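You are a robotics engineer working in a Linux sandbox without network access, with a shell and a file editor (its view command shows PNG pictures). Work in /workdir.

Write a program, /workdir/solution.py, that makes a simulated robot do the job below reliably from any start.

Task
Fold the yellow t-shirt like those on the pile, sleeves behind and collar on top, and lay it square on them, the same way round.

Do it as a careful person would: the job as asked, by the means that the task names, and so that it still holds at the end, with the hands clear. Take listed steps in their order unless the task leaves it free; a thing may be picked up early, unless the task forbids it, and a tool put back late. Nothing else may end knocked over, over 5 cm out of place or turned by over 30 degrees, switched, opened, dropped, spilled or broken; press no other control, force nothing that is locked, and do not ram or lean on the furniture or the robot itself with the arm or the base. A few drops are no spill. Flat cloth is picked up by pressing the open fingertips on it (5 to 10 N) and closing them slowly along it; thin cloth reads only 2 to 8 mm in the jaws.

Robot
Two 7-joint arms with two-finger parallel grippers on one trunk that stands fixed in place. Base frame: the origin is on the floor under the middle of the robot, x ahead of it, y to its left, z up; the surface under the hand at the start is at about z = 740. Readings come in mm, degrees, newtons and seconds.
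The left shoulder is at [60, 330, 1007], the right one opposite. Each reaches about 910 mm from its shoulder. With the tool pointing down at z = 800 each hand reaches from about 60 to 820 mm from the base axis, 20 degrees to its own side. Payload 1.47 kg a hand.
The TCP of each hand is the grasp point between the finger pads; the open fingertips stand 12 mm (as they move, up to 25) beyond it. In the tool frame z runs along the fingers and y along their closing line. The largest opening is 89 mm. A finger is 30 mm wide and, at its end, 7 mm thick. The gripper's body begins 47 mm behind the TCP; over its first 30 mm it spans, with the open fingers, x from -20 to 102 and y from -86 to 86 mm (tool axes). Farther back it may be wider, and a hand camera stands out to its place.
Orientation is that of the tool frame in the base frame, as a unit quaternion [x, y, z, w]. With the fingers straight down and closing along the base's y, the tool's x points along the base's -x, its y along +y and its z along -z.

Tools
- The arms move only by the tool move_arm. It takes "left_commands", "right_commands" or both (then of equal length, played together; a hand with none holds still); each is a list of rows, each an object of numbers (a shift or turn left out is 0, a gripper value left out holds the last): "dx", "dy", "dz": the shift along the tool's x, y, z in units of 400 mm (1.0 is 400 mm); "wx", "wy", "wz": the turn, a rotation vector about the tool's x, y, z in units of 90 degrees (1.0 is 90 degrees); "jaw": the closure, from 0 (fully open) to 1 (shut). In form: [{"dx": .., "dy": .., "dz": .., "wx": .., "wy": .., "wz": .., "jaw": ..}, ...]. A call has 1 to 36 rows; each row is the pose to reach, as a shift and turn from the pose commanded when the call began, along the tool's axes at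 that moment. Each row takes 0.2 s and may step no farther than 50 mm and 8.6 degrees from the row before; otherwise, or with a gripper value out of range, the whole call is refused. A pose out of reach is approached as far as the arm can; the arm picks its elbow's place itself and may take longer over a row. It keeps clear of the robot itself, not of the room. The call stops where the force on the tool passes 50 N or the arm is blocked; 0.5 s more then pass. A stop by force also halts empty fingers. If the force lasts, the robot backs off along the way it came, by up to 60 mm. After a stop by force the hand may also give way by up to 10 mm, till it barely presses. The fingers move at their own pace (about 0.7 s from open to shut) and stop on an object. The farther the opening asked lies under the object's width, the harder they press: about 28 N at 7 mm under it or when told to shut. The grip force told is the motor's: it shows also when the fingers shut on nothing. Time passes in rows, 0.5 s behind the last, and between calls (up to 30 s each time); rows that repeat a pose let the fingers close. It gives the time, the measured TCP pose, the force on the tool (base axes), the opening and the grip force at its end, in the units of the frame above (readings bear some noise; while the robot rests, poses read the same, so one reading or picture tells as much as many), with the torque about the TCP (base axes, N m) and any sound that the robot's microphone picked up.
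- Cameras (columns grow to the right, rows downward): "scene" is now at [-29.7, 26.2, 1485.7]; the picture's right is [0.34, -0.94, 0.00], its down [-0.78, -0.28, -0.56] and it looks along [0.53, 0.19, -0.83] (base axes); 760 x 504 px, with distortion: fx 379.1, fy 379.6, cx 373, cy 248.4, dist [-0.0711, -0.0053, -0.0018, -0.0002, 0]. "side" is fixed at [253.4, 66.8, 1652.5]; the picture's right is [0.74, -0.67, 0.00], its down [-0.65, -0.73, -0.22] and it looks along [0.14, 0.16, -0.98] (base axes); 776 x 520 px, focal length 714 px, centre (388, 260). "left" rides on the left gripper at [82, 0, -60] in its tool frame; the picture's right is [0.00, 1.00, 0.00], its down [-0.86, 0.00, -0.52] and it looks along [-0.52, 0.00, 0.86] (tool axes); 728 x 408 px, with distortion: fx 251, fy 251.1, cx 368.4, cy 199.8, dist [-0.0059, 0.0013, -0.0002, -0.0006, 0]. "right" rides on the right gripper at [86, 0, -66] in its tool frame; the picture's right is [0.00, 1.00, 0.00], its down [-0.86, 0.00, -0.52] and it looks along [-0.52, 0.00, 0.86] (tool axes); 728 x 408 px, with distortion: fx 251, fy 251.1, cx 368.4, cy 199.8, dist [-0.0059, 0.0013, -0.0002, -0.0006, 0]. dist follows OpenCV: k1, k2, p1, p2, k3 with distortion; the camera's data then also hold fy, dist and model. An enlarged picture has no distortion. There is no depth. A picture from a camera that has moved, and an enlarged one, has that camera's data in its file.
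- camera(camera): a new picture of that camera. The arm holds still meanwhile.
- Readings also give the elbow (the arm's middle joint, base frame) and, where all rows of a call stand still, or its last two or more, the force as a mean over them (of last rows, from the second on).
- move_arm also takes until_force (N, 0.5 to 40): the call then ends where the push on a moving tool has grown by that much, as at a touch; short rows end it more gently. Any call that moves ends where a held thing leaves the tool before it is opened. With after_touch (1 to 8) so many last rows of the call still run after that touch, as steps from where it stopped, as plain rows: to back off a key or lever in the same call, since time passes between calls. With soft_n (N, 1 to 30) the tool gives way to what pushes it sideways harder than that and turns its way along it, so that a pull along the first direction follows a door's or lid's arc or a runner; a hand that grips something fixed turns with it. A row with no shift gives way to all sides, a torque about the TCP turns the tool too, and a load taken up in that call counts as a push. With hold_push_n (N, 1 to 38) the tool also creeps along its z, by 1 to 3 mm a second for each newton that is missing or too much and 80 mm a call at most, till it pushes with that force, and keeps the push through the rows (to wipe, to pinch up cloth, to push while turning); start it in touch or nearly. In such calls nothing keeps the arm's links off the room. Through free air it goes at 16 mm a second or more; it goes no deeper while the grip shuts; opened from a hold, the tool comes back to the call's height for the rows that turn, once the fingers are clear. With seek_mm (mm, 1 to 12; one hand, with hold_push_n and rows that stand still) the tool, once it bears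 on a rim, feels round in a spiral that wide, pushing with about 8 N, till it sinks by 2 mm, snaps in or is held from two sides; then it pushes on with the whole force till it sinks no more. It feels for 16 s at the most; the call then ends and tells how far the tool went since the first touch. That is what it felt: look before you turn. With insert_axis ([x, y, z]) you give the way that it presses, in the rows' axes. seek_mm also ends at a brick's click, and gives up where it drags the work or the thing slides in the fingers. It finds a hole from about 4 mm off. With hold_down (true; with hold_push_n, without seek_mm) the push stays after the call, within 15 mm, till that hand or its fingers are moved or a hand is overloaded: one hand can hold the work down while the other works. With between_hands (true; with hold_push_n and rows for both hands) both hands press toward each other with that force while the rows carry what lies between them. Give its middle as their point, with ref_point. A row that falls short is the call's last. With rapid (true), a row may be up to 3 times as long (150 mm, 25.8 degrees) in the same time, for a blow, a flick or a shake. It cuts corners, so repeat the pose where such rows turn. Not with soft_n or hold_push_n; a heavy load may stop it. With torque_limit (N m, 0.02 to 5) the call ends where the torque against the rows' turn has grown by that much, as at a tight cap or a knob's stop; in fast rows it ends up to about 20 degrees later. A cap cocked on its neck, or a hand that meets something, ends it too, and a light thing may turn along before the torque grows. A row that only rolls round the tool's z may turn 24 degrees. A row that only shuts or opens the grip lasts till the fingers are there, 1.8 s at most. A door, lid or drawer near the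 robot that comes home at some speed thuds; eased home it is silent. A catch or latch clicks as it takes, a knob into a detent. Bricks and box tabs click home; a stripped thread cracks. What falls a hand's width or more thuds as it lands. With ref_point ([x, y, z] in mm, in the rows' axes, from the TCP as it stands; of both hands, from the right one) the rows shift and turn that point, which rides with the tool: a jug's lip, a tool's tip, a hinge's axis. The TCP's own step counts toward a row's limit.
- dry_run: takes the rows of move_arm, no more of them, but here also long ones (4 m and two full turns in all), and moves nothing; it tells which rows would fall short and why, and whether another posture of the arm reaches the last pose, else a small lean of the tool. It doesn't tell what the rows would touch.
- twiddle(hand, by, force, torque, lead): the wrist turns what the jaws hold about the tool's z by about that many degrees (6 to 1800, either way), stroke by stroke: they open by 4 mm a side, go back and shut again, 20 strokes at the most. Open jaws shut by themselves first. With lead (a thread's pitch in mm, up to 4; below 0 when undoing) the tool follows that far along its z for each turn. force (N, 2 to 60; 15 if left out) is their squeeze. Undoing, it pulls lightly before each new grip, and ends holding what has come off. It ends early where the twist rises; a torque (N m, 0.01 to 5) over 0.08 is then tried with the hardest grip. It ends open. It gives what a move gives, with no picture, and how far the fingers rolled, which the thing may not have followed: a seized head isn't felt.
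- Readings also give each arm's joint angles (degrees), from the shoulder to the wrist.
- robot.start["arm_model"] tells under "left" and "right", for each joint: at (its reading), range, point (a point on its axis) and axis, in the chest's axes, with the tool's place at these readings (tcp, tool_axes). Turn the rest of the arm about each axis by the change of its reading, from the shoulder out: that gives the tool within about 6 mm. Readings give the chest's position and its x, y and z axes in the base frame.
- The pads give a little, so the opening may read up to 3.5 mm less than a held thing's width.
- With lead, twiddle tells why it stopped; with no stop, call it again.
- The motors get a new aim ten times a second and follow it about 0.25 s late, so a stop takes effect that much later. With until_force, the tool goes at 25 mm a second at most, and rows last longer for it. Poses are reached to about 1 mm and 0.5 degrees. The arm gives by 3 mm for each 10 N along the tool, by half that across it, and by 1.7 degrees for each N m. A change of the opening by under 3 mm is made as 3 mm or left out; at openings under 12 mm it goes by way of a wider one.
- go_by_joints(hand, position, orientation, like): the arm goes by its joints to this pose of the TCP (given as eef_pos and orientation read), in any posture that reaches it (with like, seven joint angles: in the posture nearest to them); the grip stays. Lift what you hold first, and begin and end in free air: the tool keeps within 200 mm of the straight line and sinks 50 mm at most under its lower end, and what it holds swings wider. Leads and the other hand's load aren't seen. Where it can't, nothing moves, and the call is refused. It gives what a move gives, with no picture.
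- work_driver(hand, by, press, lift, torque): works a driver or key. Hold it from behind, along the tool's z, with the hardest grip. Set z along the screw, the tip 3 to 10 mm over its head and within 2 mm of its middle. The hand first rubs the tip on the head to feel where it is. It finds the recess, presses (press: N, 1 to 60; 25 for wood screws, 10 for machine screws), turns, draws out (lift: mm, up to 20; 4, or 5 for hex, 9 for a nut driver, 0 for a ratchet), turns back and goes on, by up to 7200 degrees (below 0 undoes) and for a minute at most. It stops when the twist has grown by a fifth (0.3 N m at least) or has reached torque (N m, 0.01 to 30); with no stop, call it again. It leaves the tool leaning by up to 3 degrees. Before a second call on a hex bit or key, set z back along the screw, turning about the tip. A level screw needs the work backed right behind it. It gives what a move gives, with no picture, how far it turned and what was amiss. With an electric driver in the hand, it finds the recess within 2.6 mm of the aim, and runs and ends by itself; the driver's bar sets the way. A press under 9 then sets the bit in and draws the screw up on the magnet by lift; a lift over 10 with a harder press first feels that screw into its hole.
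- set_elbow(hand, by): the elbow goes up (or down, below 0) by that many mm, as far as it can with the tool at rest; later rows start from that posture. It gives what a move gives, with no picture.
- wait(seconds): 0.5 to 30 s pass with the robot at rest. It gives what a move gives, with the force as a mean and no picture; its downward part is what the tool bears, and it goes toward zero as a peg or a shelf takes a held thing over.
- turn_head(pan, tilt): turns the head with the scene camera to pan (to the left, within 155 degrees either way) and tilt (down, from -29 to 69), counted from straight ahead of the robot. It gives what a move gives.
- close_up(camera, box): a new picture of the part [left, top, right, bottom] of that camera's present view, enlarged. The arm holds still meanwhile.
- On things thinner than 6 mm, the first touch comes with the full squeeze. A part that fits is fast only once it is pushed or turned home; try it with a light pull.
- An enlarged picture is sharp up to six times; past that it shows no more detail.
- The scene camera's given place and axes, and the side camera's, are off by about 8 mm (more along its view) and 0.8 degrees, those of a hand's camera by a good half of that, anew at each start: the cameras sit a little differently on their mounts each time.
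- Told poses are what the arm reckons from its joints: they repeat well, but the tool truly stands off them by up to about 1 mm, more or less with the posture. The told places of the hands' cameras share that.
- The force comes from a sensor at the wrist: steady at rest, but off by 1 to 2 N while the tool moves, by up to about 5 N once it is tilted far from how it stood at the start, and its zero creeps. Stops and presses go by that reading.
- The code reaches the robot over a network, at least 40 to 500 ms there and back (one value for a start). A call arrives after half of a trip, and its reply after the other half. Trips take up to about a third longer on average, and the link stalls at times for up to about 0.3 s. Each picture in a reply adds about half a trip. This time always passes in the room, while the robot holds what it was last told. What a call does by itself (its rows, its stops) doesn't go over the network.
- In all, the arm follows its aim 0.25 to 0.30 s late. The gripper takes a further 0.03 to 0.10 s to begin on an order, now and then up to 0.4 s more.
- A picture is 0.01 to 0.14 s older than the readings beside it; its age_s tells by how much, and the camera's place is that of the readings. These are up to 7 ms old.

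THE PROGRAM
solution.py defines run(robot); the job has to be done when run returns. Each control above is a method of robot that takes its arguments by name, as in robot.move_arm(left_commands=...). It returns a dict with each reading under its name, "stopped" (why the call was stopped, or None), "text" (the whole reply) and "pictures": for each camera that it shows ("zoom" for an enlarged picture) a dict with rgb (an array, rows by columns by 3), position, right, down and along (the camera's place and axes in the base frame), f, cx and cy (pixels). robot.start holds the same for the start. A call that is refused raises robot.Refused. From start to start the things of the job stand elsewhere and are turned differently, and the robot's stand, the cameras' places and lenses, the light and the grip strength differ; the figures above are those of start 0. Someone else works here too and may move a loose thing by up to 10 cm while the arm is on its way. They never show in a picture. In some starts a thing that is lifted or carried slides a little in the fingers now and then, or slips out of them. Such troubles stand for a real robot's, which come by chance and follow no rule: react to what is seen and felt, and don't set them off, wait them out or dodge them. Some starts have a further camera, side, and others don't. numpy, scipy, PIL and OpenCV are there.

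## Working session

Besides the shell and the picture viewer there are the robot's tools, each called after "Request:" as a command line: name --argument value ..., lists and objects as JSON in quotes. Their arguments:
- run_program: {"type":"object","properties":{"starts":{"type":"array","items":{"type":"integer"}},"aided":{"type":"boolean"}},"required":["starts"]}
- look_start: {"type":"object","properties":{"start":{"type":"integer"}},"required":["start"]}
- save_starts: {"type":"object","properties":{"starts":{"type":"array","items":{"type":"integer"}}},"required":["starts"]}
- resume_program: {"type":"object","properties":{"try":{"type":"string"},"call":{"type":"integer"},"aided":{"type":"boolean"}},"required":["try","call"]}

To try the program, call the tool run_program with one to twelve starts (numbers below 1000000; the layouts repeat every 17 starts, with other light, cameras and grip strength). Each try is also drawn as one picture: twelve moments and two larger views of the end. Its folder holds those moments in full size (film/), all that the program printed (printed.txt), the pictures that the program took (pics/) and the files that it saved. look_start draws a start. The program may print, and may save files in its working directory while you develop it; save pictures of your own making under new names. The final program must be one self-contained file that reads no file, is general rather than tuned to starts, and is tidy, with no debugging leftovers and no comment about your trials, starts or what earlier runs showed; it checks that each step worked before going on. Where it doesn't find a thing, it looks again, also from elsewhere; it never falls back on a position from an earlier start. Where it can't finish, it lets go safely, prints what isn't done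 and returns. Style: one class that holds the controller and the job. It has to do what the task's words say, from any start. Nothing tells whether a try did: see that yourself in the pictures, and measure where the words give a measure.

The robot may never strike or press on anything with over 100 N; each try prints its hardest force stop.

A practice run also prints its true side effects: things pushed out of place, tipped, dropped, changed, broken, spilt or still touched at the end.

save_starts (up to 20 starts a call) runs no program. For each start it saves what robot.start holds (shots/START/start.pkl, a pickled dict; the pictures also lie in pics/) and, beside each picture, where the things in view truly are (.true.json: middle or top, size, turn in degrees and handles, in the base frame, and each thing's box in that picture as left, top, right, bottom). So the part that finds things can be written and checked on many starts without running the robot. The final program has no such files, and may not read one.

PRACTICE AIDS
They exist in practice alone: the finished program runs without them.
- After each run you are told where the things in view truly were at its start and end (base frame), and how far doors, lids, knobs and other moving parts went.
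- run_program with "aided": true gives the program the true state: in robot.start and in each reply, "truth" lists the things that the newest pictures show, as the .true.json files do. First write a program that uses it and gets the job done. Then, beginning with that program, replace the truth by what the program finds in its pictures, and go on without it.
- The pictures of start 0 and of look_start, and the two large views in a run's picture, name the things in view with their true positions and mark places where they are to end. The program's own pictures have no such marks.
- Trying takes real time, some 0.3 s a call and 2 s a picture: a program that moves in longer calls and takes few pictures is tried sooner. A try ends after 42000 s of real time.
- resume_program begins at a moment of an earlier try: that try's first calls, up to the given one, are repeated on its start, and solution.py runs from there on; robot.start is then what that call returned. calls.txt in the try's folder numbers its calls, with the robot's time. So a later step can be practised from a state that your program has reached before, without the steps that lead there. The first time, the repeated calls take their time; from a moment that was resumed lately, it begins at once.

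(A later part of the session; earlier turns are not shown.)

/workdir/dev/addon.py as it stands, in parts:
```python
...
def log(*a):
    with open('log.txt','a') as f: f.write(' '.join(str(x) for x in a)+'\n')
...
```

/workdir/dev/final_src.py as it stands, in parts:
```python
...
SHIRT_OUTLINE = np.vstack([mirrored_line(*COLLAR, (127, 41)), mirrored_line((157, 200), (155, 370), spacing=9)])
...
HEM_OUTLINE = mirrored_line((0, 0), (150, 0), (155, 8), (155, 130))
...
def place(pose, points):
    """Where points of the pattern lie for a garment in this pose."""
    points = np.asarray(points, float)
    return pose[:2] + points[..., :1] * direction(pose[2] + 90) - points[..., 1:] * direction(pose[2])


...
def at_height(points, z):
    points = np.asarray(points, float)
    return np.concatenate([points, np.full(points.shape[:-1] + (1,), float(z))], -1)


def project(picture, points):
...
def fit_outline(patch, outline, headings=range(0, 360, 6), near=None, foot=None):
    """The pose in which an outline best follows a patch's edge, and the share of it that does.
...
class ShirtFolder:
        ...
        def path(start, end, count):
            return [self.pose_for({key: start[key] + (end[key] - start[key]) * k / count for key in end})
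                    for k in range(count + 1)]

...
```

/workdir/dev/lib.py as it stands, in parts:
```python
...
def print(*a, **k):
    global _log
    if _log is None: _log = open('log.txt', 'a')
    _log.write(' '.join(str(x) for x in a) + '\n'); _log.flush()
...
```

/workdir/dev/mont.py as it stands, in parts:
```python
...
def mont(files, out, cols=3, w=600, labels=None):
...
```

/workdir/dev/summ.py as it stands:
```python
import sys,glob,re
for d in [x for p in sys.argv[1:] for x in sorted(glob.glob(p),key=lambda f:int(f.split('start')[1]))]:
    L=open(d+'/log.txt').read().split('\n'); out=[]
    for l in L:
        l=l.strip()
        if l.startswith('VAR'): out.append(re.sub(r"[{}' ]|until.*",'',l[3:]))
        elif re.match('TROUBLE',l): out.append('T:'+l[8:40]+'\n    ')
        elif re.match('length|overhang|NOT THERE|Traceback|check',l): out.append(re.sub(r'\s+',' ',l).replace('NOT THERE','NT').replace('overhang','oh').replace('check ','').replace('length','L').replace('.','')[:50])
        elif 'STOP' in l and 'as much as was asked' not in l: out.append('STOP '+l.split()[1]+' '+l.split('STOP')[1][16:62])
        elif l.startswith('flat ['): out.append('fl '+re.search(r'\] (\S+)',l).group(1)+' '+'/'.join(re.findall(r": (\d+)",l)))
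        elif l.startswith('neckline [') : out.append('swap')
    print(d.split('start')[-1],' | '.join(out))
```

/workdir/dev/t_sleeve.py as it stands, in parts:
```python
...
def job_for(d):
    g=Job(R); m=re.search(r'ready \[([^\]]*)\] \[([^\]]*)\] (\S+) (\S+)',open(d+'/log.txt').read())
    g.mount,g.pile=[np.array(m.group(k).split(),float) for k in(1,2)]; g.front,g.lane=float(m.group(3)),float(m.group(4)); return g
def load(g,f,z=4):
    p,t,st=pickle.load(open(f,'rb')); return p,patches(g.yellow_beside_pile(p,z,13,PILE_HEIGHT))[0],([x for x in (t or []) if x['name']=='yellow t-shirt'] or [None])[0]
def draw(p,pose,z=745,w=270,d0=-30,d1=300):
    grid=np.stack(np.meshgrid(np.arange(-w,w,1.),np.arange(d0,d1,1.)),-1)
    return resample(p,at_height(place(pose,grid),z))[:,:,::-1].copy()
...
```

```bash
cd /workdir; python3 dev/summ.py 'runs/019_*' | cut -c1-220; python3 dev/summ.py 'runs/018_*' | cut -c1-220; cat dev/strips.py; python3 dev/strips.py 'runs/019_*' | cut -c1-200;  python3 dev/strips.py 'runs/020_*' | cut -c1-200
```

```text
68 sleeve_sum:222,hem_sum:178,settle:1, | fl 0.82 227/180 | fl 0.75 234/206 | fl 0.82 203/209 | fl 0.91 222/214 | L 205 -1 [-90 87] 214 087 | oh [0, 0, 0, 0] [16 -1]
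69 sleeve_sum:230,hem_sum:178,settle:10, | fl 0.91 198/198 | fl 0.97 198/201 | L 200 9 [-86 100] 210 082 | oh [0, 0, 0, 0] [-16 6]
70 sleeve_sum:226,hem_sum:170,settle:10, | T:the pinch at a corner missed
     | fl 0.84 226/157 | fl 0.86 238/160 | fl 0.97 181/196 | fl 1.0 187/207 | L 202 -2 [-102 84] 212 081 | oh [0, 0, 0, 0] [16 -7]
71 sleeve_sum:222,hem_sum:178,settle:1, | fl 0.89 231/231 | L 205 -2 [-96 90] 212 097 | oh [0, 0, 0, 0] [-14 10]
72 sleeve_sum:230,hem_sum:178,settle:10, | fl 0.99 229/233 | L 205 -5 [-103 91] 213 081 | oh [0, 0, 0, 0] [2 8]
74 sleeve_sum:226,hem_sum:170,settle:10, | fl 0.88 230/194 | fl 0.89 229/230 | NT | L 200 -8 [-105 86] 208 079 | oh [0, 0, 0, 0] [26 12]
75 sleeve_sum:230,hem_sum:178,settle:10, | fl 0.89 181/234 | fl 0.88 195/242 | L 210 -4 [-94 87] 219 095 | oh [0, 0, 0, 0] [ 8 -3]
78 sleeve_sum:222,hem_sum:178,settle:1, | fl 0.99 237/228 | L 226 -8 [-107 81] 234 089 | oh [0, 0, 0, 0] [-26 24]
79 sleeve_sum:226,hem_sum:170,settle:10, | fl 0.99 208/236 | fl 0.94 215/243 | L 211 -2 [-97 96] 218 081 | oh [0, 0, 0, 0] [-8 6]
81 sleeve_sum:222,hem_sum:178,settle:1, | T:the pinch at a corner missed
     | fl 0.86 233/214 | fl 0.95 234/233 | L 207 -19 [-107 67] 218 084 | oh [0, 0, 0, 0] [-14 -1]
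82 sleeve_sum:226,hem_sum:170,settle:10, | fl 0.81 206/175 | fl 0.88 215/186 | L 211 -1 [-92 98] 223 092 | oh [0, 0, 0, 0] [-12 7]
84 sleeve_sum:230,hem_sum:178,settle:10, | fl 0.97 237/237 | L 215 -3 [-113 98] 224 055 | oh [0, 0, 0, 0] [ 6 -7]
51 sleeve_sum:210,hem_sum:184, | fl 0.53 180/150 | fl 0.91 231/229 | NT | L 204 6 [-83 99] 211 081 | oh [0, 0, 0, 0] [14 0]
52 sleeve_sum:220,hem_sum:184, | fl 0.89 233/232 | NT | T:a side would not stay folded
     | fl 0.97 187/233 | fl 0.99 231/245 | L 213 0 [-103 100] 230 069 | oh [244, 0, 0, 0] [-20 -11]
53 sleeve_sum:216,hem_sum:192, | fl 0.82 228/148 | fl 0.91 241/160 | fl 0.97 192/214 | fl 0.89 217/230 | NT | STOP move_arm 4 (left hand): the held thing left the tool; t | NT | L 213 17 [-80 110] 225 064 | oh [0, 0, 0, 
55 sleeve_sum:210,hem_sum:184, | fl 0.99 230/239 | L 202 6 [-84 95] 216 084 | oh [0, 0, 0, 0] [-18 3]
57 sleeve_sum:220,hem_sum:184, | fl 0.78 203/200 | fl 0.81 237/210 | L 216 2 [-99 96] 224 064 | oh [0, 0, 0, 0] [20 -8]
58 sleeve_sum:216,hem_sum:192, | fl 0.95 209/225 | fl 0.79 239/246 | NT | NT | T:the shirt has shifted
     | NT
59 sleeve_sum:220,hem_sum:184, | fl 0.86 225/229 | NT | L 208 -4 [-96 88] 215 079 | oh [0, 0, 0, 0] [-14 -1]
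61 sleeve_sum:210,hem_sum:184, | fl 0.89 233/210 | fl 0.88 237/242 | L 207 -9 [-101 85] 216 073 | oh [0, 0, 0, 0] [20 14]
62 sleeve_sum:220,hem_sum:184, | fl 0.99 235/234 | L 199 -4 [-107 94] 207 055 | oh [84, 0, 0, 0] [-12 9]
64 sleeve_sum:210,hem_sum:184, | fl 0.79 224/194 | fl 0.96 235/223 | NT | L 204 -1 [-93 91] 210 088 | oh [0, 0, 0, 0] [6 3]
65 sleeve_sum:216,hem_sum:192, | fl 0.84 229/231 | L 212 -1 [-92 93] 218 074 | oh [0, 0, 0, 0] [-8 -8]
67 sleeve_sum:216,hem_sum:192, | fl 0.88 232/203 | fl 0.81 241/213 | L 212 5 [-101 108] 220 068 | oh [664, 124, 0, 0] [ 6 10]
import sys,glob,re,os; sys.path.insert(0,'/workdir/dev')
from t_sleeve import *
def attempts(d):
    """(pose, flat file, sides files, half file) for each attempt that got to the half fold"""
    pose=None; files={}; out=[]
    for l in open(d+'/log.txt'):
        m=re.match(r'   view (\d+) (\w+)',l)
        if m:
            f=d+f'/v{int(m.group(1)):02d}_{m.group(2)}.pkl'
            if m.group(2)=='flat': files=dict(flat=f,sides=[])
            elif m.group(2)=='sides': files['sides'].append(f)
            elif m.group(2)=='half' and 'half' not in files: files['half']=f; files['pose']=pose; out.append(files)
            elif m.group(2)in('placed','over','hang'): files[m.group(2)]=f
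        m=re.match(r'   flat \[([^\]]*)\]',l)
        if m: pose=np.array(m.group(1).split(),float)
    return out
if __name__=='__main__':
  for pat in sys.argv[1:]:
    rows=[]
    for d in sorted(glob.glob(pat),key=lambda f:int(f.split('start')[1])):
        g=job_for(d)
        for A in attempts(d):
            pose=A['pose']; p,c,t=load(g,A['sides'][-1],6); a,dn=unplace(pose,c.points).T; a=-a
            E=[np.percentile(a[(dn>lo)&(dn<hi)],[.3,99.7]) for lo,hi in((40,120),(200,260),(385,425))]
            n=-unplace(pose,g.find_collar(c,pose)[:2])[0]; he=[np.percentile(dn[abs(a-s)<12],99.5) for s in(55,-55)]
            p2,c2,t2=load(g,A['half'],14); a2,d2=unplace(pose,c2.points).T; a2=-a2
            mid=np.percentile(a2[d2>d2.max()-50],[.5,99.5]).mean(); fe=[np.percentile(d2[abs(a2-mid-s)<12],99.5) for s in(65,-65)]
            rows.append([pose[2]-180,n]+[e.mean() for e in E]+[np.ptp(e) for e in E]+[he[0]-he[1],mid,fe[0]-fe[1]])
            print(d.split('start')[1].rjust(3),os.path.basename(A['half'])[:3],' '.join(f'{v:5.0f}' for v in rows[-1]))
    print('mean   ',' '.join(f'{v:5.0f}' for v in np.mean(rows,0))); print('sd     ',' '.join(f'{v:5.0f}' for v in np.std(rows,0)))
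  print('        head  collar mids x3 | widths x3 | hem l-r | fold mid, l-r')
 68 v18     2    -6     4     3     1   177   168   157     4     0    -4
 69 v14    10   -15    -7    -6    -4   182   173   158     3    -8    -7
 70 v20     6    15    17     7    -1   171   161   153    11     2     5
 71 v12     6    -5     2     2    15   189   172   161   -20     2    -3
 72 v12     0    -3     1     0     5   198   176   158   -14     3    -4
 74 v13     3     2     8     5    13   193   165   143    -7     7    -5
 75 v13     5    -3     1     4     9   183   173   156   -11     3    -1
 78 v12    18     3    11     6    15   190   172   156   -27     7     3
 79 v13     7     4    -0     3     9   196   175   154   -10     3     1
 81 v15    10    13    19    16    30   176   161   143    64    20    -8
 82 v13     3   -19    -8    -1    12   188   169   151   -20     1   -11
 84 v12    15     5    14     9     2   200   174   153     2     2    -7
mean        7    -1     5     4     9   187   170   154    -2     4    -3
sd          5    10     8     5     9     9     5     5    23     6     5
        head  collar mids x3 | widths x3 | hem l-r | fold mid, l-r
 85 v13    -2    -7   -15    -9     1   188   186   171    -8    -6   -10
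 85 v31    -1     3     0    -1    23   198   191   161    -8     2   -10
 86 v10    11    -9    -7    -6   -10   217   186   172     1    -7    -5
 86 v23     8    -6     1    -2    -1   180   164   152    -4    -5    -2
 87 v10    11    -5    -8    -7    -7   199   179   164    13   -13    -7
 87 v23     8    10     5     4     9   176   165   156    -7     3    -4
 89 v09     3     6    -0    -1     2   196   183   164    10    -4    -7
 89 v46    -1    -7    -7    -2    13   201   190   182    -6    -1    -6
 90 v09     7     9     1     1    -1   178   170   152     2    -0     2
 92 v10     6    -0    -4    -4    -0   203   171   146    -1    -7   -12
 92 v31     8    10     7     4    -0   172   162   153     6     0     1
 93 v14    -4    -2    -7    -6    -5   180   173   165     4    -8    -7
 93 v46     2     1    -1    -8    -3   194   194   166    12   -11    -5
 95 v09    14    -3     9     2    -8   191   173   159    12    -3    -4
 95 v25    14     7    13     7     7   179   162   148   -21     7     2
 96 v10    13   -20   -10     6    21   210   183   155    19     4     3
 96 v21     6    10    -4    -3     5   191   173   144   -10    -2    -9
 96 v37    14     5    13     4     0   187   173   162     7     3    -6
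 96 v52    13     4     8     4     3   180   165   144    -5     4    -7
 97 v10    -1    -7    -4    -4    -5   182   168   160     0    -6     8
 99 v10     2     3   -11    -1    -0   213   182   169    -6    -3   -13
 99 v26    -2    -1     3    -2    -2   193   174   158    -2    -3   -10
101 v13     8   -13   -20   -12    -4   197   187   176    -5   -15    -5
101 v49    14     1     6     7    -2   178   166   161    14    -4    -5
mean        6    -0    -1    -1     1   191   176   160     1    -3    -5
sd          6     8     8     5     8    12    10    10     9     5     5
        head  collar mids x3 | widths x3 | hem l-r | fold mid, l-r
```

```bash
cd /workdir; ls runs/020_start95 | head -80; tail -n 30 runs/020_start95/printed.txt | cut -c1-300; cat dev/views.py dev/placed2.py dev/t_sleeve.py dev/ghost2.py
```

```text
calls.txt
film
film.png
log.txt
pics
printed.txt
solution.py
v01_heap.pkl
v02_rope.pkl
v03_laid.pkl
v04_laid.pkl
v05_neck.pkl
v06_flat.pkl
v07_sides.pkl
v08_sides.pkl
v09_half.pkl
v10_pile.pkl
v11_placed.pkl
v12_heap.pkl
v13_rope.pkl
v14_laid.pkl
v15_laid.pkl
v16_laid.pkl
v17_laid.pkl
v18_flat.pkl
v19_laid.pkl
v20_neck.pkl
v21_flat.pkl
v22_flat.pkl
v23_sides.pkl
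v24_sides.pkl
v25_half.pkl
v26_pile.pkl
v27_placed.pkl
v28_neck.pkl
v29_heap.pkl
v30_face.pkl
v31_face.pkl
v32_face.pkl
v33_face.pkl
v34_face.pkl
v35_heap.pkl
v36_face.pkl
v37_face.pkl
v38_face.pkl
v39_face.pkl
v40_face.pkl
v41_heap.pkl
v42_face.pkl
v43_face.pkl
v44_face.pkl
v45_face.pkl
v46_face.pkl
v47_heap.pkl
v48_face.pkl
v49_face.pkl
v50_face.pkl
v51_face.pkl
v52_face.pkl
v53_heap.pkl
v54_face.pkl
v55_face.pkl
v56_face.pkl
v57_face.pkl
v58_face.pkl
v59_heap.pkl
v60_face.pkl
v61_face.pkl
v62_face.pkl
v63_face.pkl
v64_face.pkl
v65_heap.pkl
v66_face.pkl
v67_face.pkl
v68_face.pkl
v69_face.pkl
v70_face.pkl
v71_heap.pkl
v72_face.pkl
v73_face.pkl
At 122 s the work broke off: the shirt sticks out over the pile.
At 311 s the work broke off: the collar is not in its place on top.
At 339 s the work broke off: the loose shirt is not to be seen on the table.
At 361 s the work broke off: the loose shirt is not to be seen on the table.
At 384 s the work broke off: the loose shirt is not to be seen on the table.
At 408 s the work broke off: the loose shirt is not to be seen on the table.
At 431 s the work broke off: the loose shirt is not to be seen on the table.
At 456 s the work broke off: the loose shirt is not to be seen on the table.
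At 481 s the work broke off: the loose shirt is not to be seen on the table.
At 505 s the work broke off: the loose shirt is not to be seen on the table.
At 529 s the work broke off: the loose shirt is not to be seen on the table.
At 554 s the work broke off: the loose shirt is not to be seen on the table.
Not done: the shirt is not folded and laid on the pile.
import sys,glob,pickle,os; sys.path.insert(0,'/workdir/dev')
from vis import *; from mont import mont
def show(f):
    p,t,st=pickle.load(open(f,'rb')); im=p['rgb'][:,:,::-1].copy()
    sh=[x for x in (t or []) if x['name']=='yellow t-shirt']
    if sh:
        for P,c,l in zip(sh[0]['own_corners']+[sh[0]['neck']],[(255,0,0),(255,0,0),(0,0,255),(0,0,255),(0,200,0)],'01SSn'):
            u=project(p,P)
            if np.isfinite(u).all(): cv2.circle(im,(int(u[0]),int(u[1])),5,c,-1)
    return im
if __name__=='__main__':
    fs=[f for pat in sys.argv[3:] for f in sorted(glob.glob(pat),key=lambda f:(int(f.split('start')[1].split('/')[0]),f))]
    mont([show(f) for f in fs],'/workdir/dev/view/m.png',int(sys.argv[1]),int(sys.argv[2]),[f.split('/')[1][9:]+' '+os.path.basename(f)[:-4] for f in fs])
import sys,glob,re,os; sys.path.insert(0,'/workdir/dev')
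from t_sleeve import *
def show(f,g,z=795,h=150,k=1.2):
    p,t,st=pickle.load(open(f,'rb')); c=g.pile[:2]-[105,0]
    grid=np.stack(np.meshgrid(c[0]+h-np.arange(2*h*k)/k,c[1]+h-np.arange(2*h*k)/k,indexing='ij'),-1)
    im=resample(p,at_height(grid,z))[:,:,::-1].copy(); px=lambda P:(int((c[1]+h-P[1])*k),int((c[0]+h-P[0])*k))
    cv2.rectangle(im,px((c[0]+110,c[1]+94)),px((c[0]-114,c[1]-94)),(255,0,0),1); return im
if __name__=='__main__':
    ims=[];ls=[]
    for pat in sys.argv[3:]:
        for f in sorted(glob.glob(pat),key=lambda f:(int(f.split('start')[1].split('/')[0]),f)):
            d=os.path.dirname(f); g=job_for(d); ims.append(show(f,g)); ls.append(d.split('start')[1]+' '+os.path.basename(f)[:3])
    mont(ims,'dev/view/m.png',int(sys.argv[1]),int(sys.argv[2]),ls)
import sys,glob,pickle,re; sys.path.insert(0,'/workdir/dev')
from job import *; from mont import mont
np.set_printoptions(precision=0,suppress=True,linewidth=200)
class R: start={}
def job_for(d):
    g=Job(R); m=re.search(r'ready \[([^\]]*)\] \[([^\]]*)\] (\S+) (\S+)',open(d+'/log.txt').read())
    g.mount,g.pile=[np.array(m.group(k).split(),float) for k in(1,2)]; g.front,g.lane=float(m.group(3)),float(m.group(4)); return g
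def load(g,f,z=4):
    p,t,st=pickle.load(open(f,'rb')); return p,patches(g.yellow_beside_pile(p,z,13,PILE_HEIGHT))[0],([x for x in (t or []) if x['name']=='yellow t-shirt'] or [None])[0]
def draw(p,pose,z=745,w=270,d0=-30,d1=300):
    grid=np.stack(np.meshgrid(np.arange(-w,w,1.),np.arange(d0,d1,1.)),-1)
    return resample(p,at_height(place(pose,grid),z))[:,:,::-1].copy()
def dot(im,P,c,w=270,d0=-30): cv2.circle(im,(int(P[0]+w),int(P[1]-d0)),4,c,-1)
if __name__=='__main__':
  ims=[];ls=[]
  for d in sorted(glob.glob('runs/015_*'))+[f'runs/014_start{n}' for n in (8,9,14,15,16,11)]:
    fs=sorted(glob.glob(d+'/v*.pkl')); i=[k for k,f in enumerate(fs) if 'flat' in f][-1]; g=job_for(d)
    p0,c0,t0=load(g,fs[i]); p1,c1,t1=load(g,fs[i+1],6); pose=fit_outline(c0,SHIRT_OUTLINE,range(150,223,6))[0]; now=g.find_collar(c1,pose)
    a=unplace(pose,np.array(t0['own_corners'])[2:,:2]); b=unplace(now,np.array(t1['own_corners'])[2:,:2]); out=d[-7:]
    im0,im1=draw(p0,pose),draw(p1,now)
    for A,B in sorted(zip(a,b),key=lambda x:x[0][0]):
        s=np.sign(A[0]); N=np.array([54,8]); A_,B_=A*[s,1]-N,B*[s,1]-N
        out+=f' | tip {A} {B} turn {azimuth(B_)-azimuth(A_):.0f} dr {np.linalg.norm(B_)-np.linalg.norm(A_):.0f}'
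        hand='left' if s<0 else 'right'
        F=unplace(pose,g.outermost(c0,pose,hand,(40,225),-15)[0]); P=unplace(now,g.outermost(c1,now,hand,(40,225),3)[0]); Q=P*[s,1]-N
        U=(N+np.linalg.norm(Q)*direction(azimuth(Q)-15))*[s,1]
        dot(im0,F,(255,0,0)); dot(im0,U,(0,0,255)); dot(im1,P,(0,0,255)); out+=f' U-F {(U-F)*[s,1]}'
    print(out); ims+= [np.vstack([im0,im1[:220]])[:540]]; ls.append(d[-7:])
  mont(ims,'dev/view/m.png',6,330,ls)
"""Runs solution.py's motions on the kinematic stand-in, with made-up sightings."""
import sys,os,json,inspect; sys.path[:0]=['/workdir','/workdir/dev']; os.makedirs('/tmp/f',exist_ok=True); os.chdir('/tmp/f')
from solution import *; import fake
np.set_printoptions(precision=0,suppress=True,linewidth=200)
def polygon(P):
    m=np.zeros((len(GRID_X),len(GRID_Y)),np.uint8); cv2.fillPoly(m,[((np.array(P)-[GRID_X[0],GRID_Y[0]])/CELL)[:,::-1].round().astype(np.int32)],1); return patches(m>0)[0]
def sym(*h): return list(h)+[(-a,d) for a,d in h[::-1]]
T=sym(*COLLAR,(127,41),(240,103),(192,187),(157,180),(155,440))
class Ghost(ShirtFolder):
    lays=necks=sides=flats=checks=0; took={}; verbose=False
    def call(s,control,**kw):
        who=[f.function for f in inspect.stack()[1:6] if f.function not in('go','park','call','pinch')][:2]
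        try: r=super().call(control,**kw)
        except s.robot.Refused as e: print('REFUSED',who,e); raise
        if 'SHORT' in r['text'] and control!='wait': print(who,r['text'].count('SHORT'),r['text'].split('\n')[0])
        if s.verbose and control=='move_arm' and 'stack' in who: print('   ',[(s.tip(h),np.array(r[h+'_joint angles'])) for h in HANDS])
        return r
    def calibrate(s): pass
    def find_pile(s,p,near=None,least=0): c=[x for x in s.state['truth'] if 'folded' in x['name']][0]['centre']; return np.array([c[0]+105,c[1],1.])
    def find_front_edge(s,p): return s.pile[0]-297
    def holds(s,*hands): return all(s.aim[h]['gap']==0 and s.took.get(h) for h in hands)
    def pinch(s,spots,*a,**k):
        s.took=dict(s.took,**{h:True for h in spots}); r=super().pinch(spots,*a,**k); s.state.update({h+'_finger_gap':6 for h in spots}); return r
    def front_neckline(s,pose,z):
        if z>20: s.checks+=1; return np.zeros(2) if s.checks>1 else None
        s.necks+=1; return np.zeros(2) if s.necks==1 else None
    def overhang(s,*a): return np.empty((0,2))
    def attempt(s): s.lays=s.sides=s.flats=0; super().attempt()
    def look(s,z=4):
        name=inspect.stack()[1].function; l=s.aim['left']['xy']; r=s.aim['right']['xy']; sl=s.bearing()-90 if s.holds(*HANDS) else getattr(s,'sl',0); s.sl=sl; pose=np.array([max(s.front-8,279),s.lane()-sl,180.+sl])
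        if name=='attempt': c=place(s.pile,(-270,110)); return polygon([c+direction(a)*(125 if a==150 else 85) for a in range(0,360,15)])
        if name=='take_by_two_corners': return polygon([l,l+[-100,-300],l+[-280,-380],l+[-200,-120]] if s.holds('left') else [r,r+[-100,300],r+[-280,380],r+[-200,120]])
        if name=='swap_hands': x=max(s.front+175,480); return polygon([(x-155,32),(x+155,32),(x+155,-200),(x-155,-200)])
        if name=='bring_hem_near':
            s.lays+=1
            return polygon([l,r,r+[-300,130]]) if s.lays==1 else polygon(place(np.array([l[0]-340,s.lane(),180]),sym((155,0),(155,270),(240,270),(240,340))))
        if name=='spread_out': return polygon(place(pose,T))
        if name=='look_at_spread':
            s.flats+=1
            return polygon(place(pose,T if s.flats>1 else sym(*COLLAR,(127,41),(185,150),(157,180),(155,440))))
        if name=='fold_side':
            s.sides+=1
            if s.sides==1: return polygon(place(pose,T[:len(T)//2]+[(-85,440),(-90,25),(-54,8),(-42,0),(-25,13)]))
        return polygon(place(pose,sym(*COLLAR,(90,25),(85,440 if name=='fold_side' else 210))))
for a in sys.argv[1:]:
    print('=====',a); g=Ghost(fake.Fake(int(a))); g.verbose=True; g.work(); print('t',g.state['t'])
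```

```bash
cd /workdir; cat > dev/parks.py <<'EOF'
import sys,glob,re,numpy as np
for pat in sys.argv[1:]:
  for d in sorted(glob.glob(pat),key=lambda f:int(f.split('start')[1])):
    who=''; out={'l':[],'r':[]}
    for l in open(d+'/log.txt'):
        m=re.match(r'#\d+ (\w+) (\w+)',l)
        if m: who=m.group(1)+('*' if m.group(2)=='go_by_joints' else '')
        if 'NOT THERE' in l:
            for h in out: out[h].append('NT')
        if 'TROUBLE' in l:
            for h in out: out[h].append('|')
        m=re.match(r'\s+([lr]) \[([^\]]*)\].* q (\[.*\])',l)
        if m:
            p=np.array(m.group(2).split(),float); q=eval(m.group(3))
            if np.linalg.norm(p[:2]-([330,500] if m.group(1)=='l' else [330,-620]))<15: out[m.group(1)].append(f'{q[2]}'+('*' if who.endswith('*') else ''))
    for h in out: print(d.split('start')[1],h,' '.join(out[h]))
EOF
python3 dev/parks.py 'runs/020_*' | cut -c1-230
```

```text
85 l -26 -34 -31 -30 -32 -33 -34 -40 | -40 -36 -45 -46 NT -45 NT -40 NT -40 -40 -40 -40 -23* -49 -48
85 r -36 -30 -22 -22 -16 -20 -28 -36 | -35 -35 17 20 NT 28 NT 29 NT 28 23 10 5 -5
86 l -26 -6 -6 1 4 -3 | -2 136 135 133 131 130 -26* -31 -31
86 r -29 -19 -18 -6 -10 -11 | -9 17 19 30 27 25 26
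87 l -27 -4 -2 -5 2 -9 | -10 24 23 NT 25 NT 20 9 -12 -12
87 r -29 -18 -18 -7 -10 -10 | -11 35 38 NT 48 NT 38 120 -3* -24
89 l -27 -7 -7 4 -4 -16 | -16 -5 -47 -155 -156 -141 -142 -39 -38 | -38 -47 NT NT NT NT -45 NT -39 NT -39 -39 -39 -39 -48 -48
89 r -28 -17 -9 -13 -16 -25 | -24 -24 17 -11 -10 -4 -6 1 -2 | -2 21 NT NT NT NT 29 NT 29 NT 30 25 14 12 10
90 l -26 -6 -6 -1 -10 -25 -24
90 r -27 -3 15 9 7 -16
92 l -27 16 15 16 17 131 -26* | -26 32 31 38 36 138 136 133 131 132 -26* -40 -40
92 r -28 -16 -16 -4 -9 -10 | -12 -37 -37 -34 -34 -33 -34 -22 -26 -25 -46
93 l -26 -14 -13 -10 -10 -13 -4 -7 -20 | -20 -10 | -12 | -143 -20* -48 -47 -46 -49 NT NT -42 NT NT -42 -42 -42 -39 -48 -48
93 r -40 -3* 9 14 19 22 27 23 7 122 | 122 -3* -3 | 124 -3* | 120 -3* 120 46 47 51 NT NT 48 NT NT 46 37 22 16 10
95 l -27 -1 4 12 5 -10 | -9 4 24 30 28 132 130 NT 131 -26* -32 | -32 NT -32 -30 | -31 -29 -28 | -28 -27 -27 | -27 -26 -25 | -26 -25 -24 | -23 -23 -23 | -22 -21 -21 | -20 -20 -19 | -19 -18 -17 | -17 -17 -16 | -16
95 r -28 -8 9 -1 -6 -6 | -7 -7 120 120 120 120 119 NT 119 -3* -3 | -3 NT -4 -4 | -4 -4 -4 | -5 -5 -5 | -5 -6 -6 | -4 -4 -4 | -5 -5 -5 | -6 -6 -6 | -6 -7 -6 | -7 -7 -7 | -5 -5 -5 | -6
96 l -27 -7 -8 -6 -15 -20 | -20 NT | -25 -16 -13 -8 -15 -18 -25 | -25 -12 -26 -24 -25 -24 -30 -34 -38 | -39 NT -40 -40 -10 -9 -4 -17 -22 -28 -27
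96 r -29 -13 -14 -3 -8 -7 | -8 NT | -8 -14 -15 -7 -12 -17 -16 | -16 -16 -20 -18 -19 -8 -15 -18 -19 | -19 NT -19 -19 119 120 120 120 119 -3* -8
97 l -26 -4 -4 -3 6 2 -14 -12
97 r -29 -16 -17 -10 -13 -17 -23
99 l -26 -3 -3 -1 3 -3 | -3 133 132 NT 133 132 131 131 -26* -38 -37
99 r -28 -17 -18 -12 -16 -19 | -19 0 0 NT 9 17 13 6 -23
101 l -27 NT | -9 32 30 132 132 131 -22* -29 | -29 -18 | -11 -16 -33 -29 -28 -31 -30 | -29 | -30 -37 -36 -35 -36 -42 -23* -30 -29
101 r -27 NT | -34 -35 12 14 24 27 20 22 | 21 20 | 119 -2* 19 119 123 122 40 40 | 40 -3* | -3 29 31 43 37 32 14
```

```bash
cd /workdir; grep -n -B4 "NOT THERE" runs/020_start85/log.txt runs/020_start87/log.txt | cut -c1-260 | sed 's/runs.020_start//; s/.log.txt//' | head -60
```

```text
85-306-   flat [312. -22. 179.] 0.88 {'left': 237, 'right': 228}
85-307-#132 pinch move_arm rows 8 wall 23/6146 t=295.8
85-308-      l [713.5 121.4   8.2] F [0.1, 0.0, -0.2] gap 25.2 0.1 q [169, -66, -132, 64, -42, 65, 33]
85-309-      r [417.4 216.    7. ] F [0.2, 0.1, -0.2] gap 24.5 0.0 q [-76, -63, 122, 90, 52, 48, 2]
85:310:   NOT THERE pinch
--
85-322-   collar [-16.  -8.] [[84, 232], [73, 216], [68, 155]]
85-323-#137 pinch move_arm rows 7 wall 8/6350 t=309.0 left hand out of reach, approached as far as the arm can: row 6 (row 6: joint 1 at its end (1 is at the shoulder); short by 54.0 mm and 5.0 degrees)
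85-324-      l [ 427.2 -187.7   81.1] F [-0.2, 0.1, -0.3] gap 24.5 0.1 q [175, -89, -88, 118, -130, 90, 85]
85-325-      r [ 696.9 -155.1   56.4] F [0.2, -0.1, 0.0] gap 24.8 0.0 q [-14, 54, 43, 75, -32, 62, 31]
85:326:   NOT THERE pinch
--
85-332-   collar [-1.  0.] [[82, 233], [72, 215], [67, 156]]
85-333-#140 pinch move_arm rows 7 wall 7/6367 t=315.9 left hand out of reach, approached as far as the arm can: row 6 (row 6: joint 1 at its end (1 is at the shoulder); short by 54.0 mm and 5.0 degrees)
85-334-      l [ 427.9 -186.9   77.6] F [0.0, 0.1, -0.1] gap 24.5 0.0 q [175, -88, -89, 118, -130, 89, 86]
85-335-      r [ 697.4 -155.9   59.5] F [0.4, -0.1, 0.0] gap 24.8 0.1 q [-14, 54, 43, 75, -31, 62, 30]
85:336:   NOT THERE pinch
--
87-261-   flat [ 313. -142.  188.] 0.94 {'left': 195, 'right': 238}
87-262-#112 pinch move_arm rows 7 wall 15/5428 t=255.4
87-263-      l [687.1  65.1   2.5] F [0.3, 0.8, -0.4] gap 25.2 0.3 q [-3, 62, 41, 69, -36, 60, 46]
87-264-      r [419.8  64.5  10.9] F [0.2, 0.2, 0.5] gap 24.8 0.0 q [-60, -67, 105, 119, 72, 50, -13]
87:265:   NOT THERE pinch
--
87-283-      r [ 720.4 -217.7    1.2] F [-0.4, -0.2, 6.9] gap 2.4 27.8 q [-146, -63, 134, 68, 51, 67, -23]
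87-284-#119 turn_over move_arm rows 9 wall 52/5762 t=274.2 left hand out of reach, approached as far as the arm can: row 4 (row 4: the arm would meet the other arm; short by 23.0 mm and 1.0 degrees)
87-285-      l [ 441.7 -280.1   80.4] F [0.3, 0.3, -0.2] gap 2.4 28.0 q [-64, -74, 110, 94, 69, 28, -1]
87-286-      r [ 712.2 -169.3   35.8] F [0.2, -0.2, 0.2] gap 2.4 28.5 q [-144, -59, 138, 68, 45, 69, -16]
87:287:   NOT THERE turn_over
```

```bash
cd /workdir; cat > dev/t_hem.py <<'EOF'
import sys,glob,re,os; sys.path.insert(0,'/workdir/dev')
from t_sleeve import *
from multiprocessing import Pool
def one(a):
    d,f=a; g=job_for(d)
    try: p,c,t=load(g,f)
    except Exception: return None
    h0,s0=fit_outline(c,HEM_OUTLINE,range(138,223,6)); h1,s1=fit_outline(c,HEM_OUTLINE,range(66,295,6))
    return f,h0,s0,h1,s1
jobs=[]
for d in sorted(glob.glob('runs/020_*'))+sorted(glob.glob('runs/019_*'))+sorted(glob.glob('runs/018_*')):
    L=open(d+'/log.txt').read().split('\n')
    for i,l in enumerate(L):
        m=re.match(r'   view (\d+) laid',l)
        if m:
            prev=[x for x in L[max(0,i-4):i] if re.match(r'\s+l \[',x)]
            nxt=[x for x in L[i+1:i+5] if x.startswith('#') or 'view' in x]
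            if nxt and 'bring_hem_near' in nxt[0]: jobs.append((d,d+f'/v{int(m.group(1)):02d}_laid.pkl'))
print(len(jobs))
with Pool(4) as P: R=[r for r in P.map(one,jobs) if r]
pickle.dump(R,open('/tmp/hem.pkl','wb'))
ims=[];ls=[]
for f,h0,s0,h1,s1 in R:
    if s0<=0.78 and s1>0.68:
        print(f,h0,round(s0,2),h1,round(s1,2)); p=pickle.load(open(f,'rb'))[0]; im=p['rgb'][:,:,::-1].copy()
        for u in project(p,at_height(place(h1,HEM_OUTLINE),744)):
            if np.isfinite(u).all(): cv2.circle(im,(int(u[0]),int(u[1])),2,(255,0,0),-1)
        ims.append(im); ls.append(f[14:-9]+f' {s1:.2f} {h1[2]:.0f}')
mont(ims,'dev/view/m.png',4,480,ls)
EOF
nproc; time python3 dev/t_hem.py
```

```text
2
64
runs/020_start101/v19_laid.pkl [ 528. -146.  198.] 0.71 [630.  47. 106.] 0.81
runs/020_start101/v20_laid.pkl [670.  38. 133.] 0.74 [670.  38. 133.] 0.74
runs/020_start101/v21_laid.pkl [ 402. -113.  168.] 0.65 [ 641. -266.  271.] 0.72
runs/020_start92/v14_laid.pkl [398. -99. 184.] 0.66 [547.  59.  89.] 0.79
real	0m7.936s
user	0m14.143s
sys	0m0.915s
```

View /workdir/dev/view/m.png

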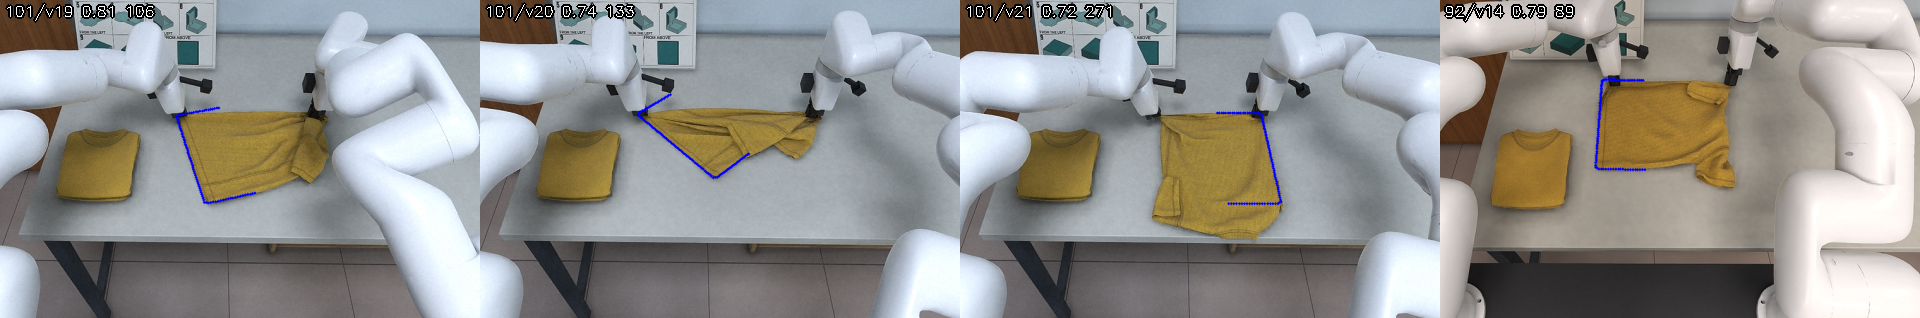

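```bash
cd /workdir; python3 - <<'EOF'
import pickle,collections,numpy as np
R=pickle.load(open('/tmp/hem.pkl','rb'))
D=collections.OrderedDict()
for f,h0,s0,h1,s1 in R: D.setdefault(f.split('/')[1],[]).append(f"{f.split('/')[2][1:3]}:{s0:.2f}"+(f"({s1:.2f}@{h1[2]:.0f})" if s1>s0+.03 else ''))
for k,v in D.items(): print(k,' '.join(v))
EOF
```

```text
020_start101 05:0.55 06:0.99 18:0.48 19:0.71(0.81@106) 20:0.74 21:0.65(0.72@271) 24:0.81 41:0.61 42:0.81
020_start85 03:0.89 19:0.48 20:0.41(0.51@242) 21:0.83
020_start86 03:0.98 13:0.51 14:0.30(0.56@88) 15:0.57 16:1.00
020_start87 03:0.98 13:0.60 14:0.51(0.59@261) 15:0.47 16:0.83
020_start89 03:0.94 15:0.56 16:0.35(0.52@108) 17:0.37(0.56@259) 18:0.94 36:0.61 37:0.84
020_start90 03:1.00
020_start92 03:0.98 13:0.65 14:0.66(0.79@89) 15:0.61 16:0.96
020_start93 03:0.94 20:0.65 21:0.50(0.65@262) 22:0.61 23:0.63 26:0.51(0.62@118) 27:0.64 28:0.32(0.66@269) 29:0.43(0.46@118) 32:0.56 33:1.00
020_start95 03:1.00 14:0.34(0.38@233) 15:0.36(0.43@122) 16:0.85
020_start96 03:0.93 14:0.80 26:0.60 27:0.90 43:0.61(0.67@233) 44:0.52(0.65@278) 45:1.00
020_start97 03:0.98
020_start99 03:0.96 13:0.60 14:0.62(0.66@89) 15:0.40 16:0.98
```

```bash
cd /workdir; python3 dev/views.py 5 380 'runs/020_start93/v19*' 'runs/020_start93/v2[0-3]*' 'runs/020_start93/v2[5-9]*' 'runs/020_start89/v1[4-8]*' 'runs/020_start87/v1[2-6]*' 'runs/020_start86/v1[2-6]*'
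```

```text
(no output)
```

View /workdir/dev/view/m.png

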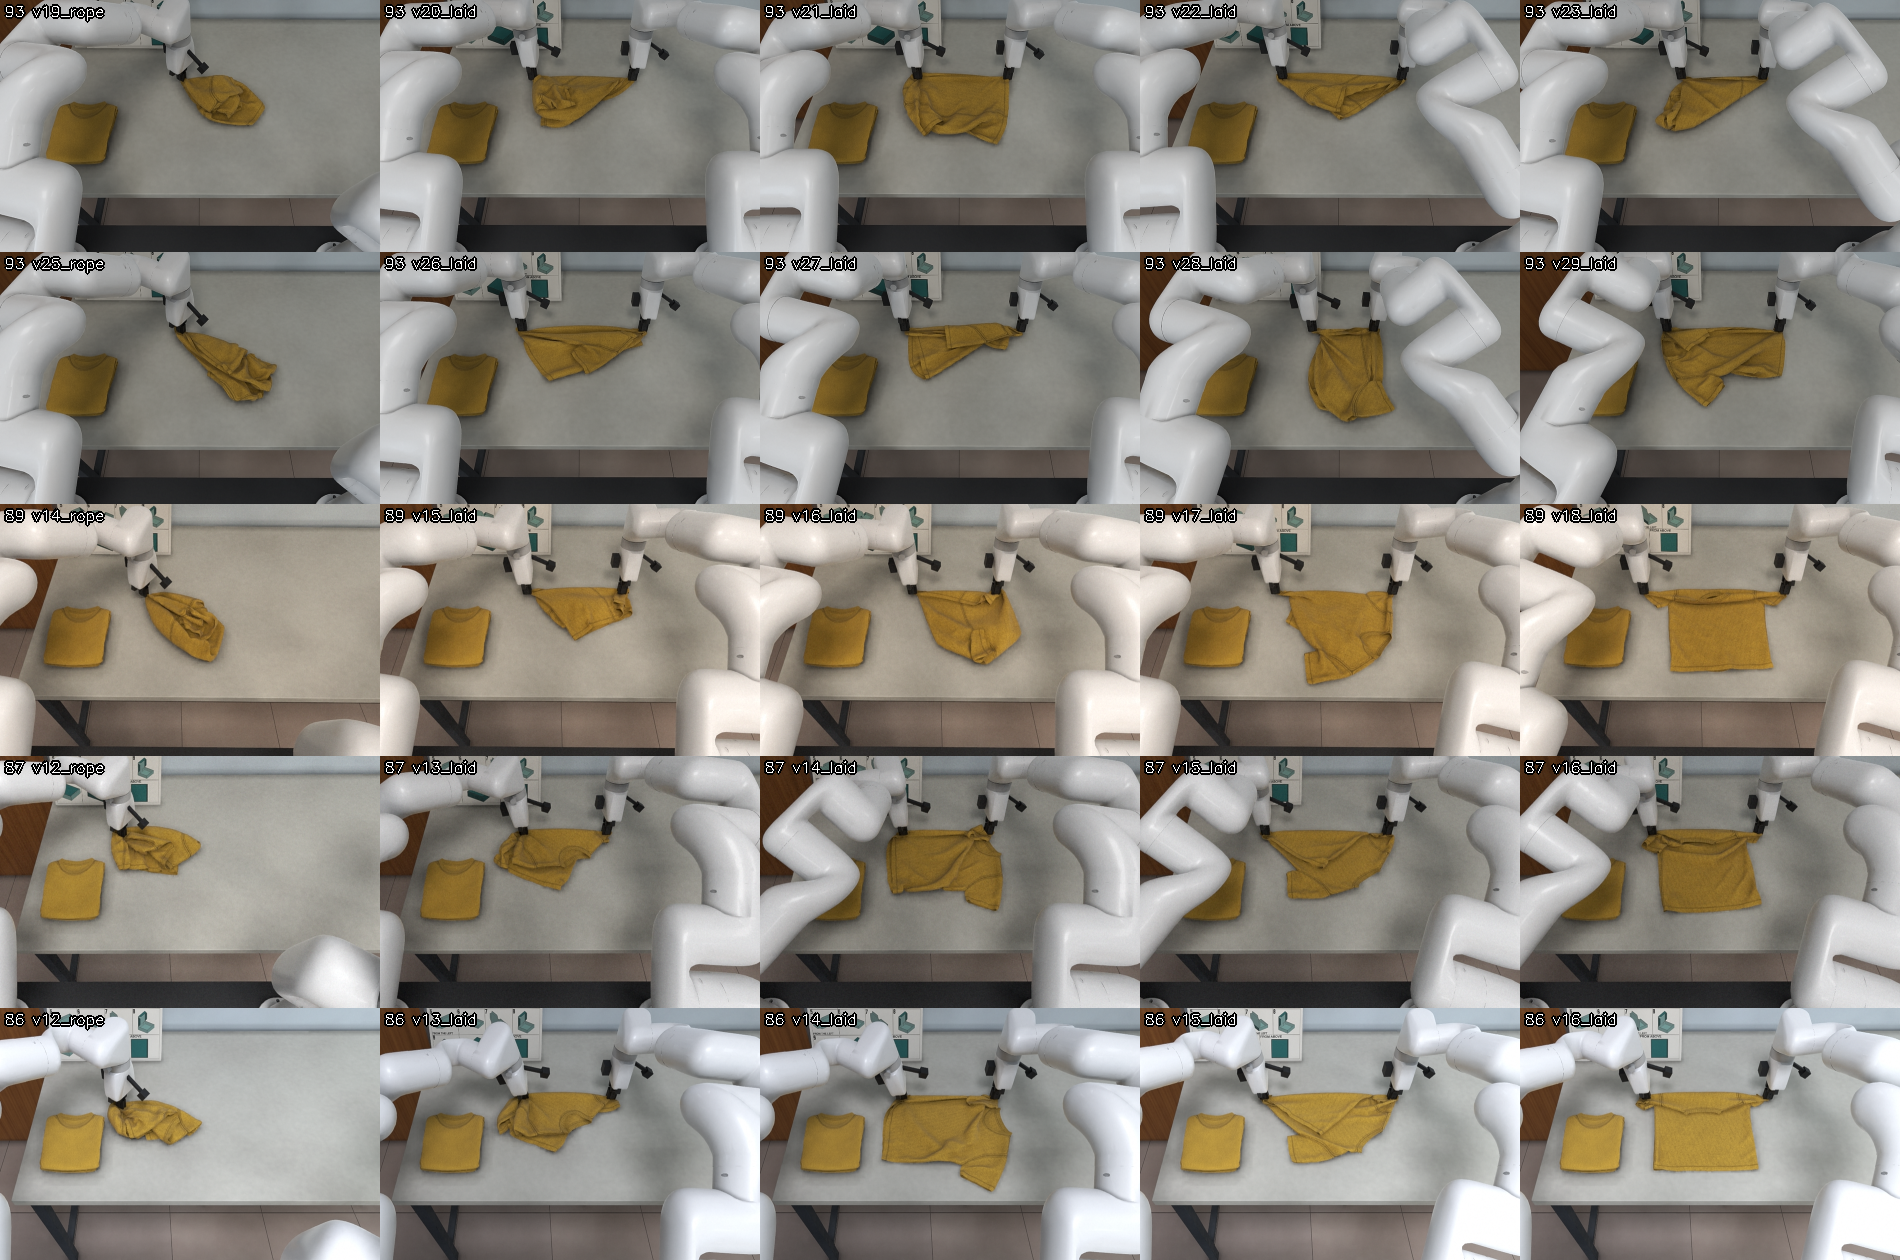

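```bash
cd /workdir; cat > dev/flats.py <<'EOF'
import sys,glob,re,os; sys.path.insert(0,'/workdir/dev')
from t_sleeve import *
ims=[];ls=[]
for pat in sys.argv[3:]:
  for f in sorted(glob.glob(pat),key=lambda f:(int(f.split('start')[1].split('/')[0]),f)):
    d=os.path.dirname(f); g=job_for(d); p,c,t=load(g,f); pose,s=fit_outline(c,SHIRT_OUTLINE,range(150,223,6))
    im=draw(p,pose,w=270,d0=-30,d1=480)
    for P in SHIRT_OUTLINE: cv2.circle(im,(int(P[0]+270),int(P[1]+30)),2,(255,0,0),-1)
    ims.append(im); ls.append(d.split('start')[1]+' '+os.path.basename(f)[:3]+f' {s:.2f}')
mont(ims,'dev/view/m.png',int(sys.argv[1]),int(sys.argv[2]),ls)
EOF
python3 dev/flats.py 6 320 'runs/020_start89/v[23]*flat*' 'runs/020_start89/v4*flat*' 'runs/020_start92/v[12]*flat*' 'runs/020_start101/v[23]*flat*'
```

```text
(no output)
```

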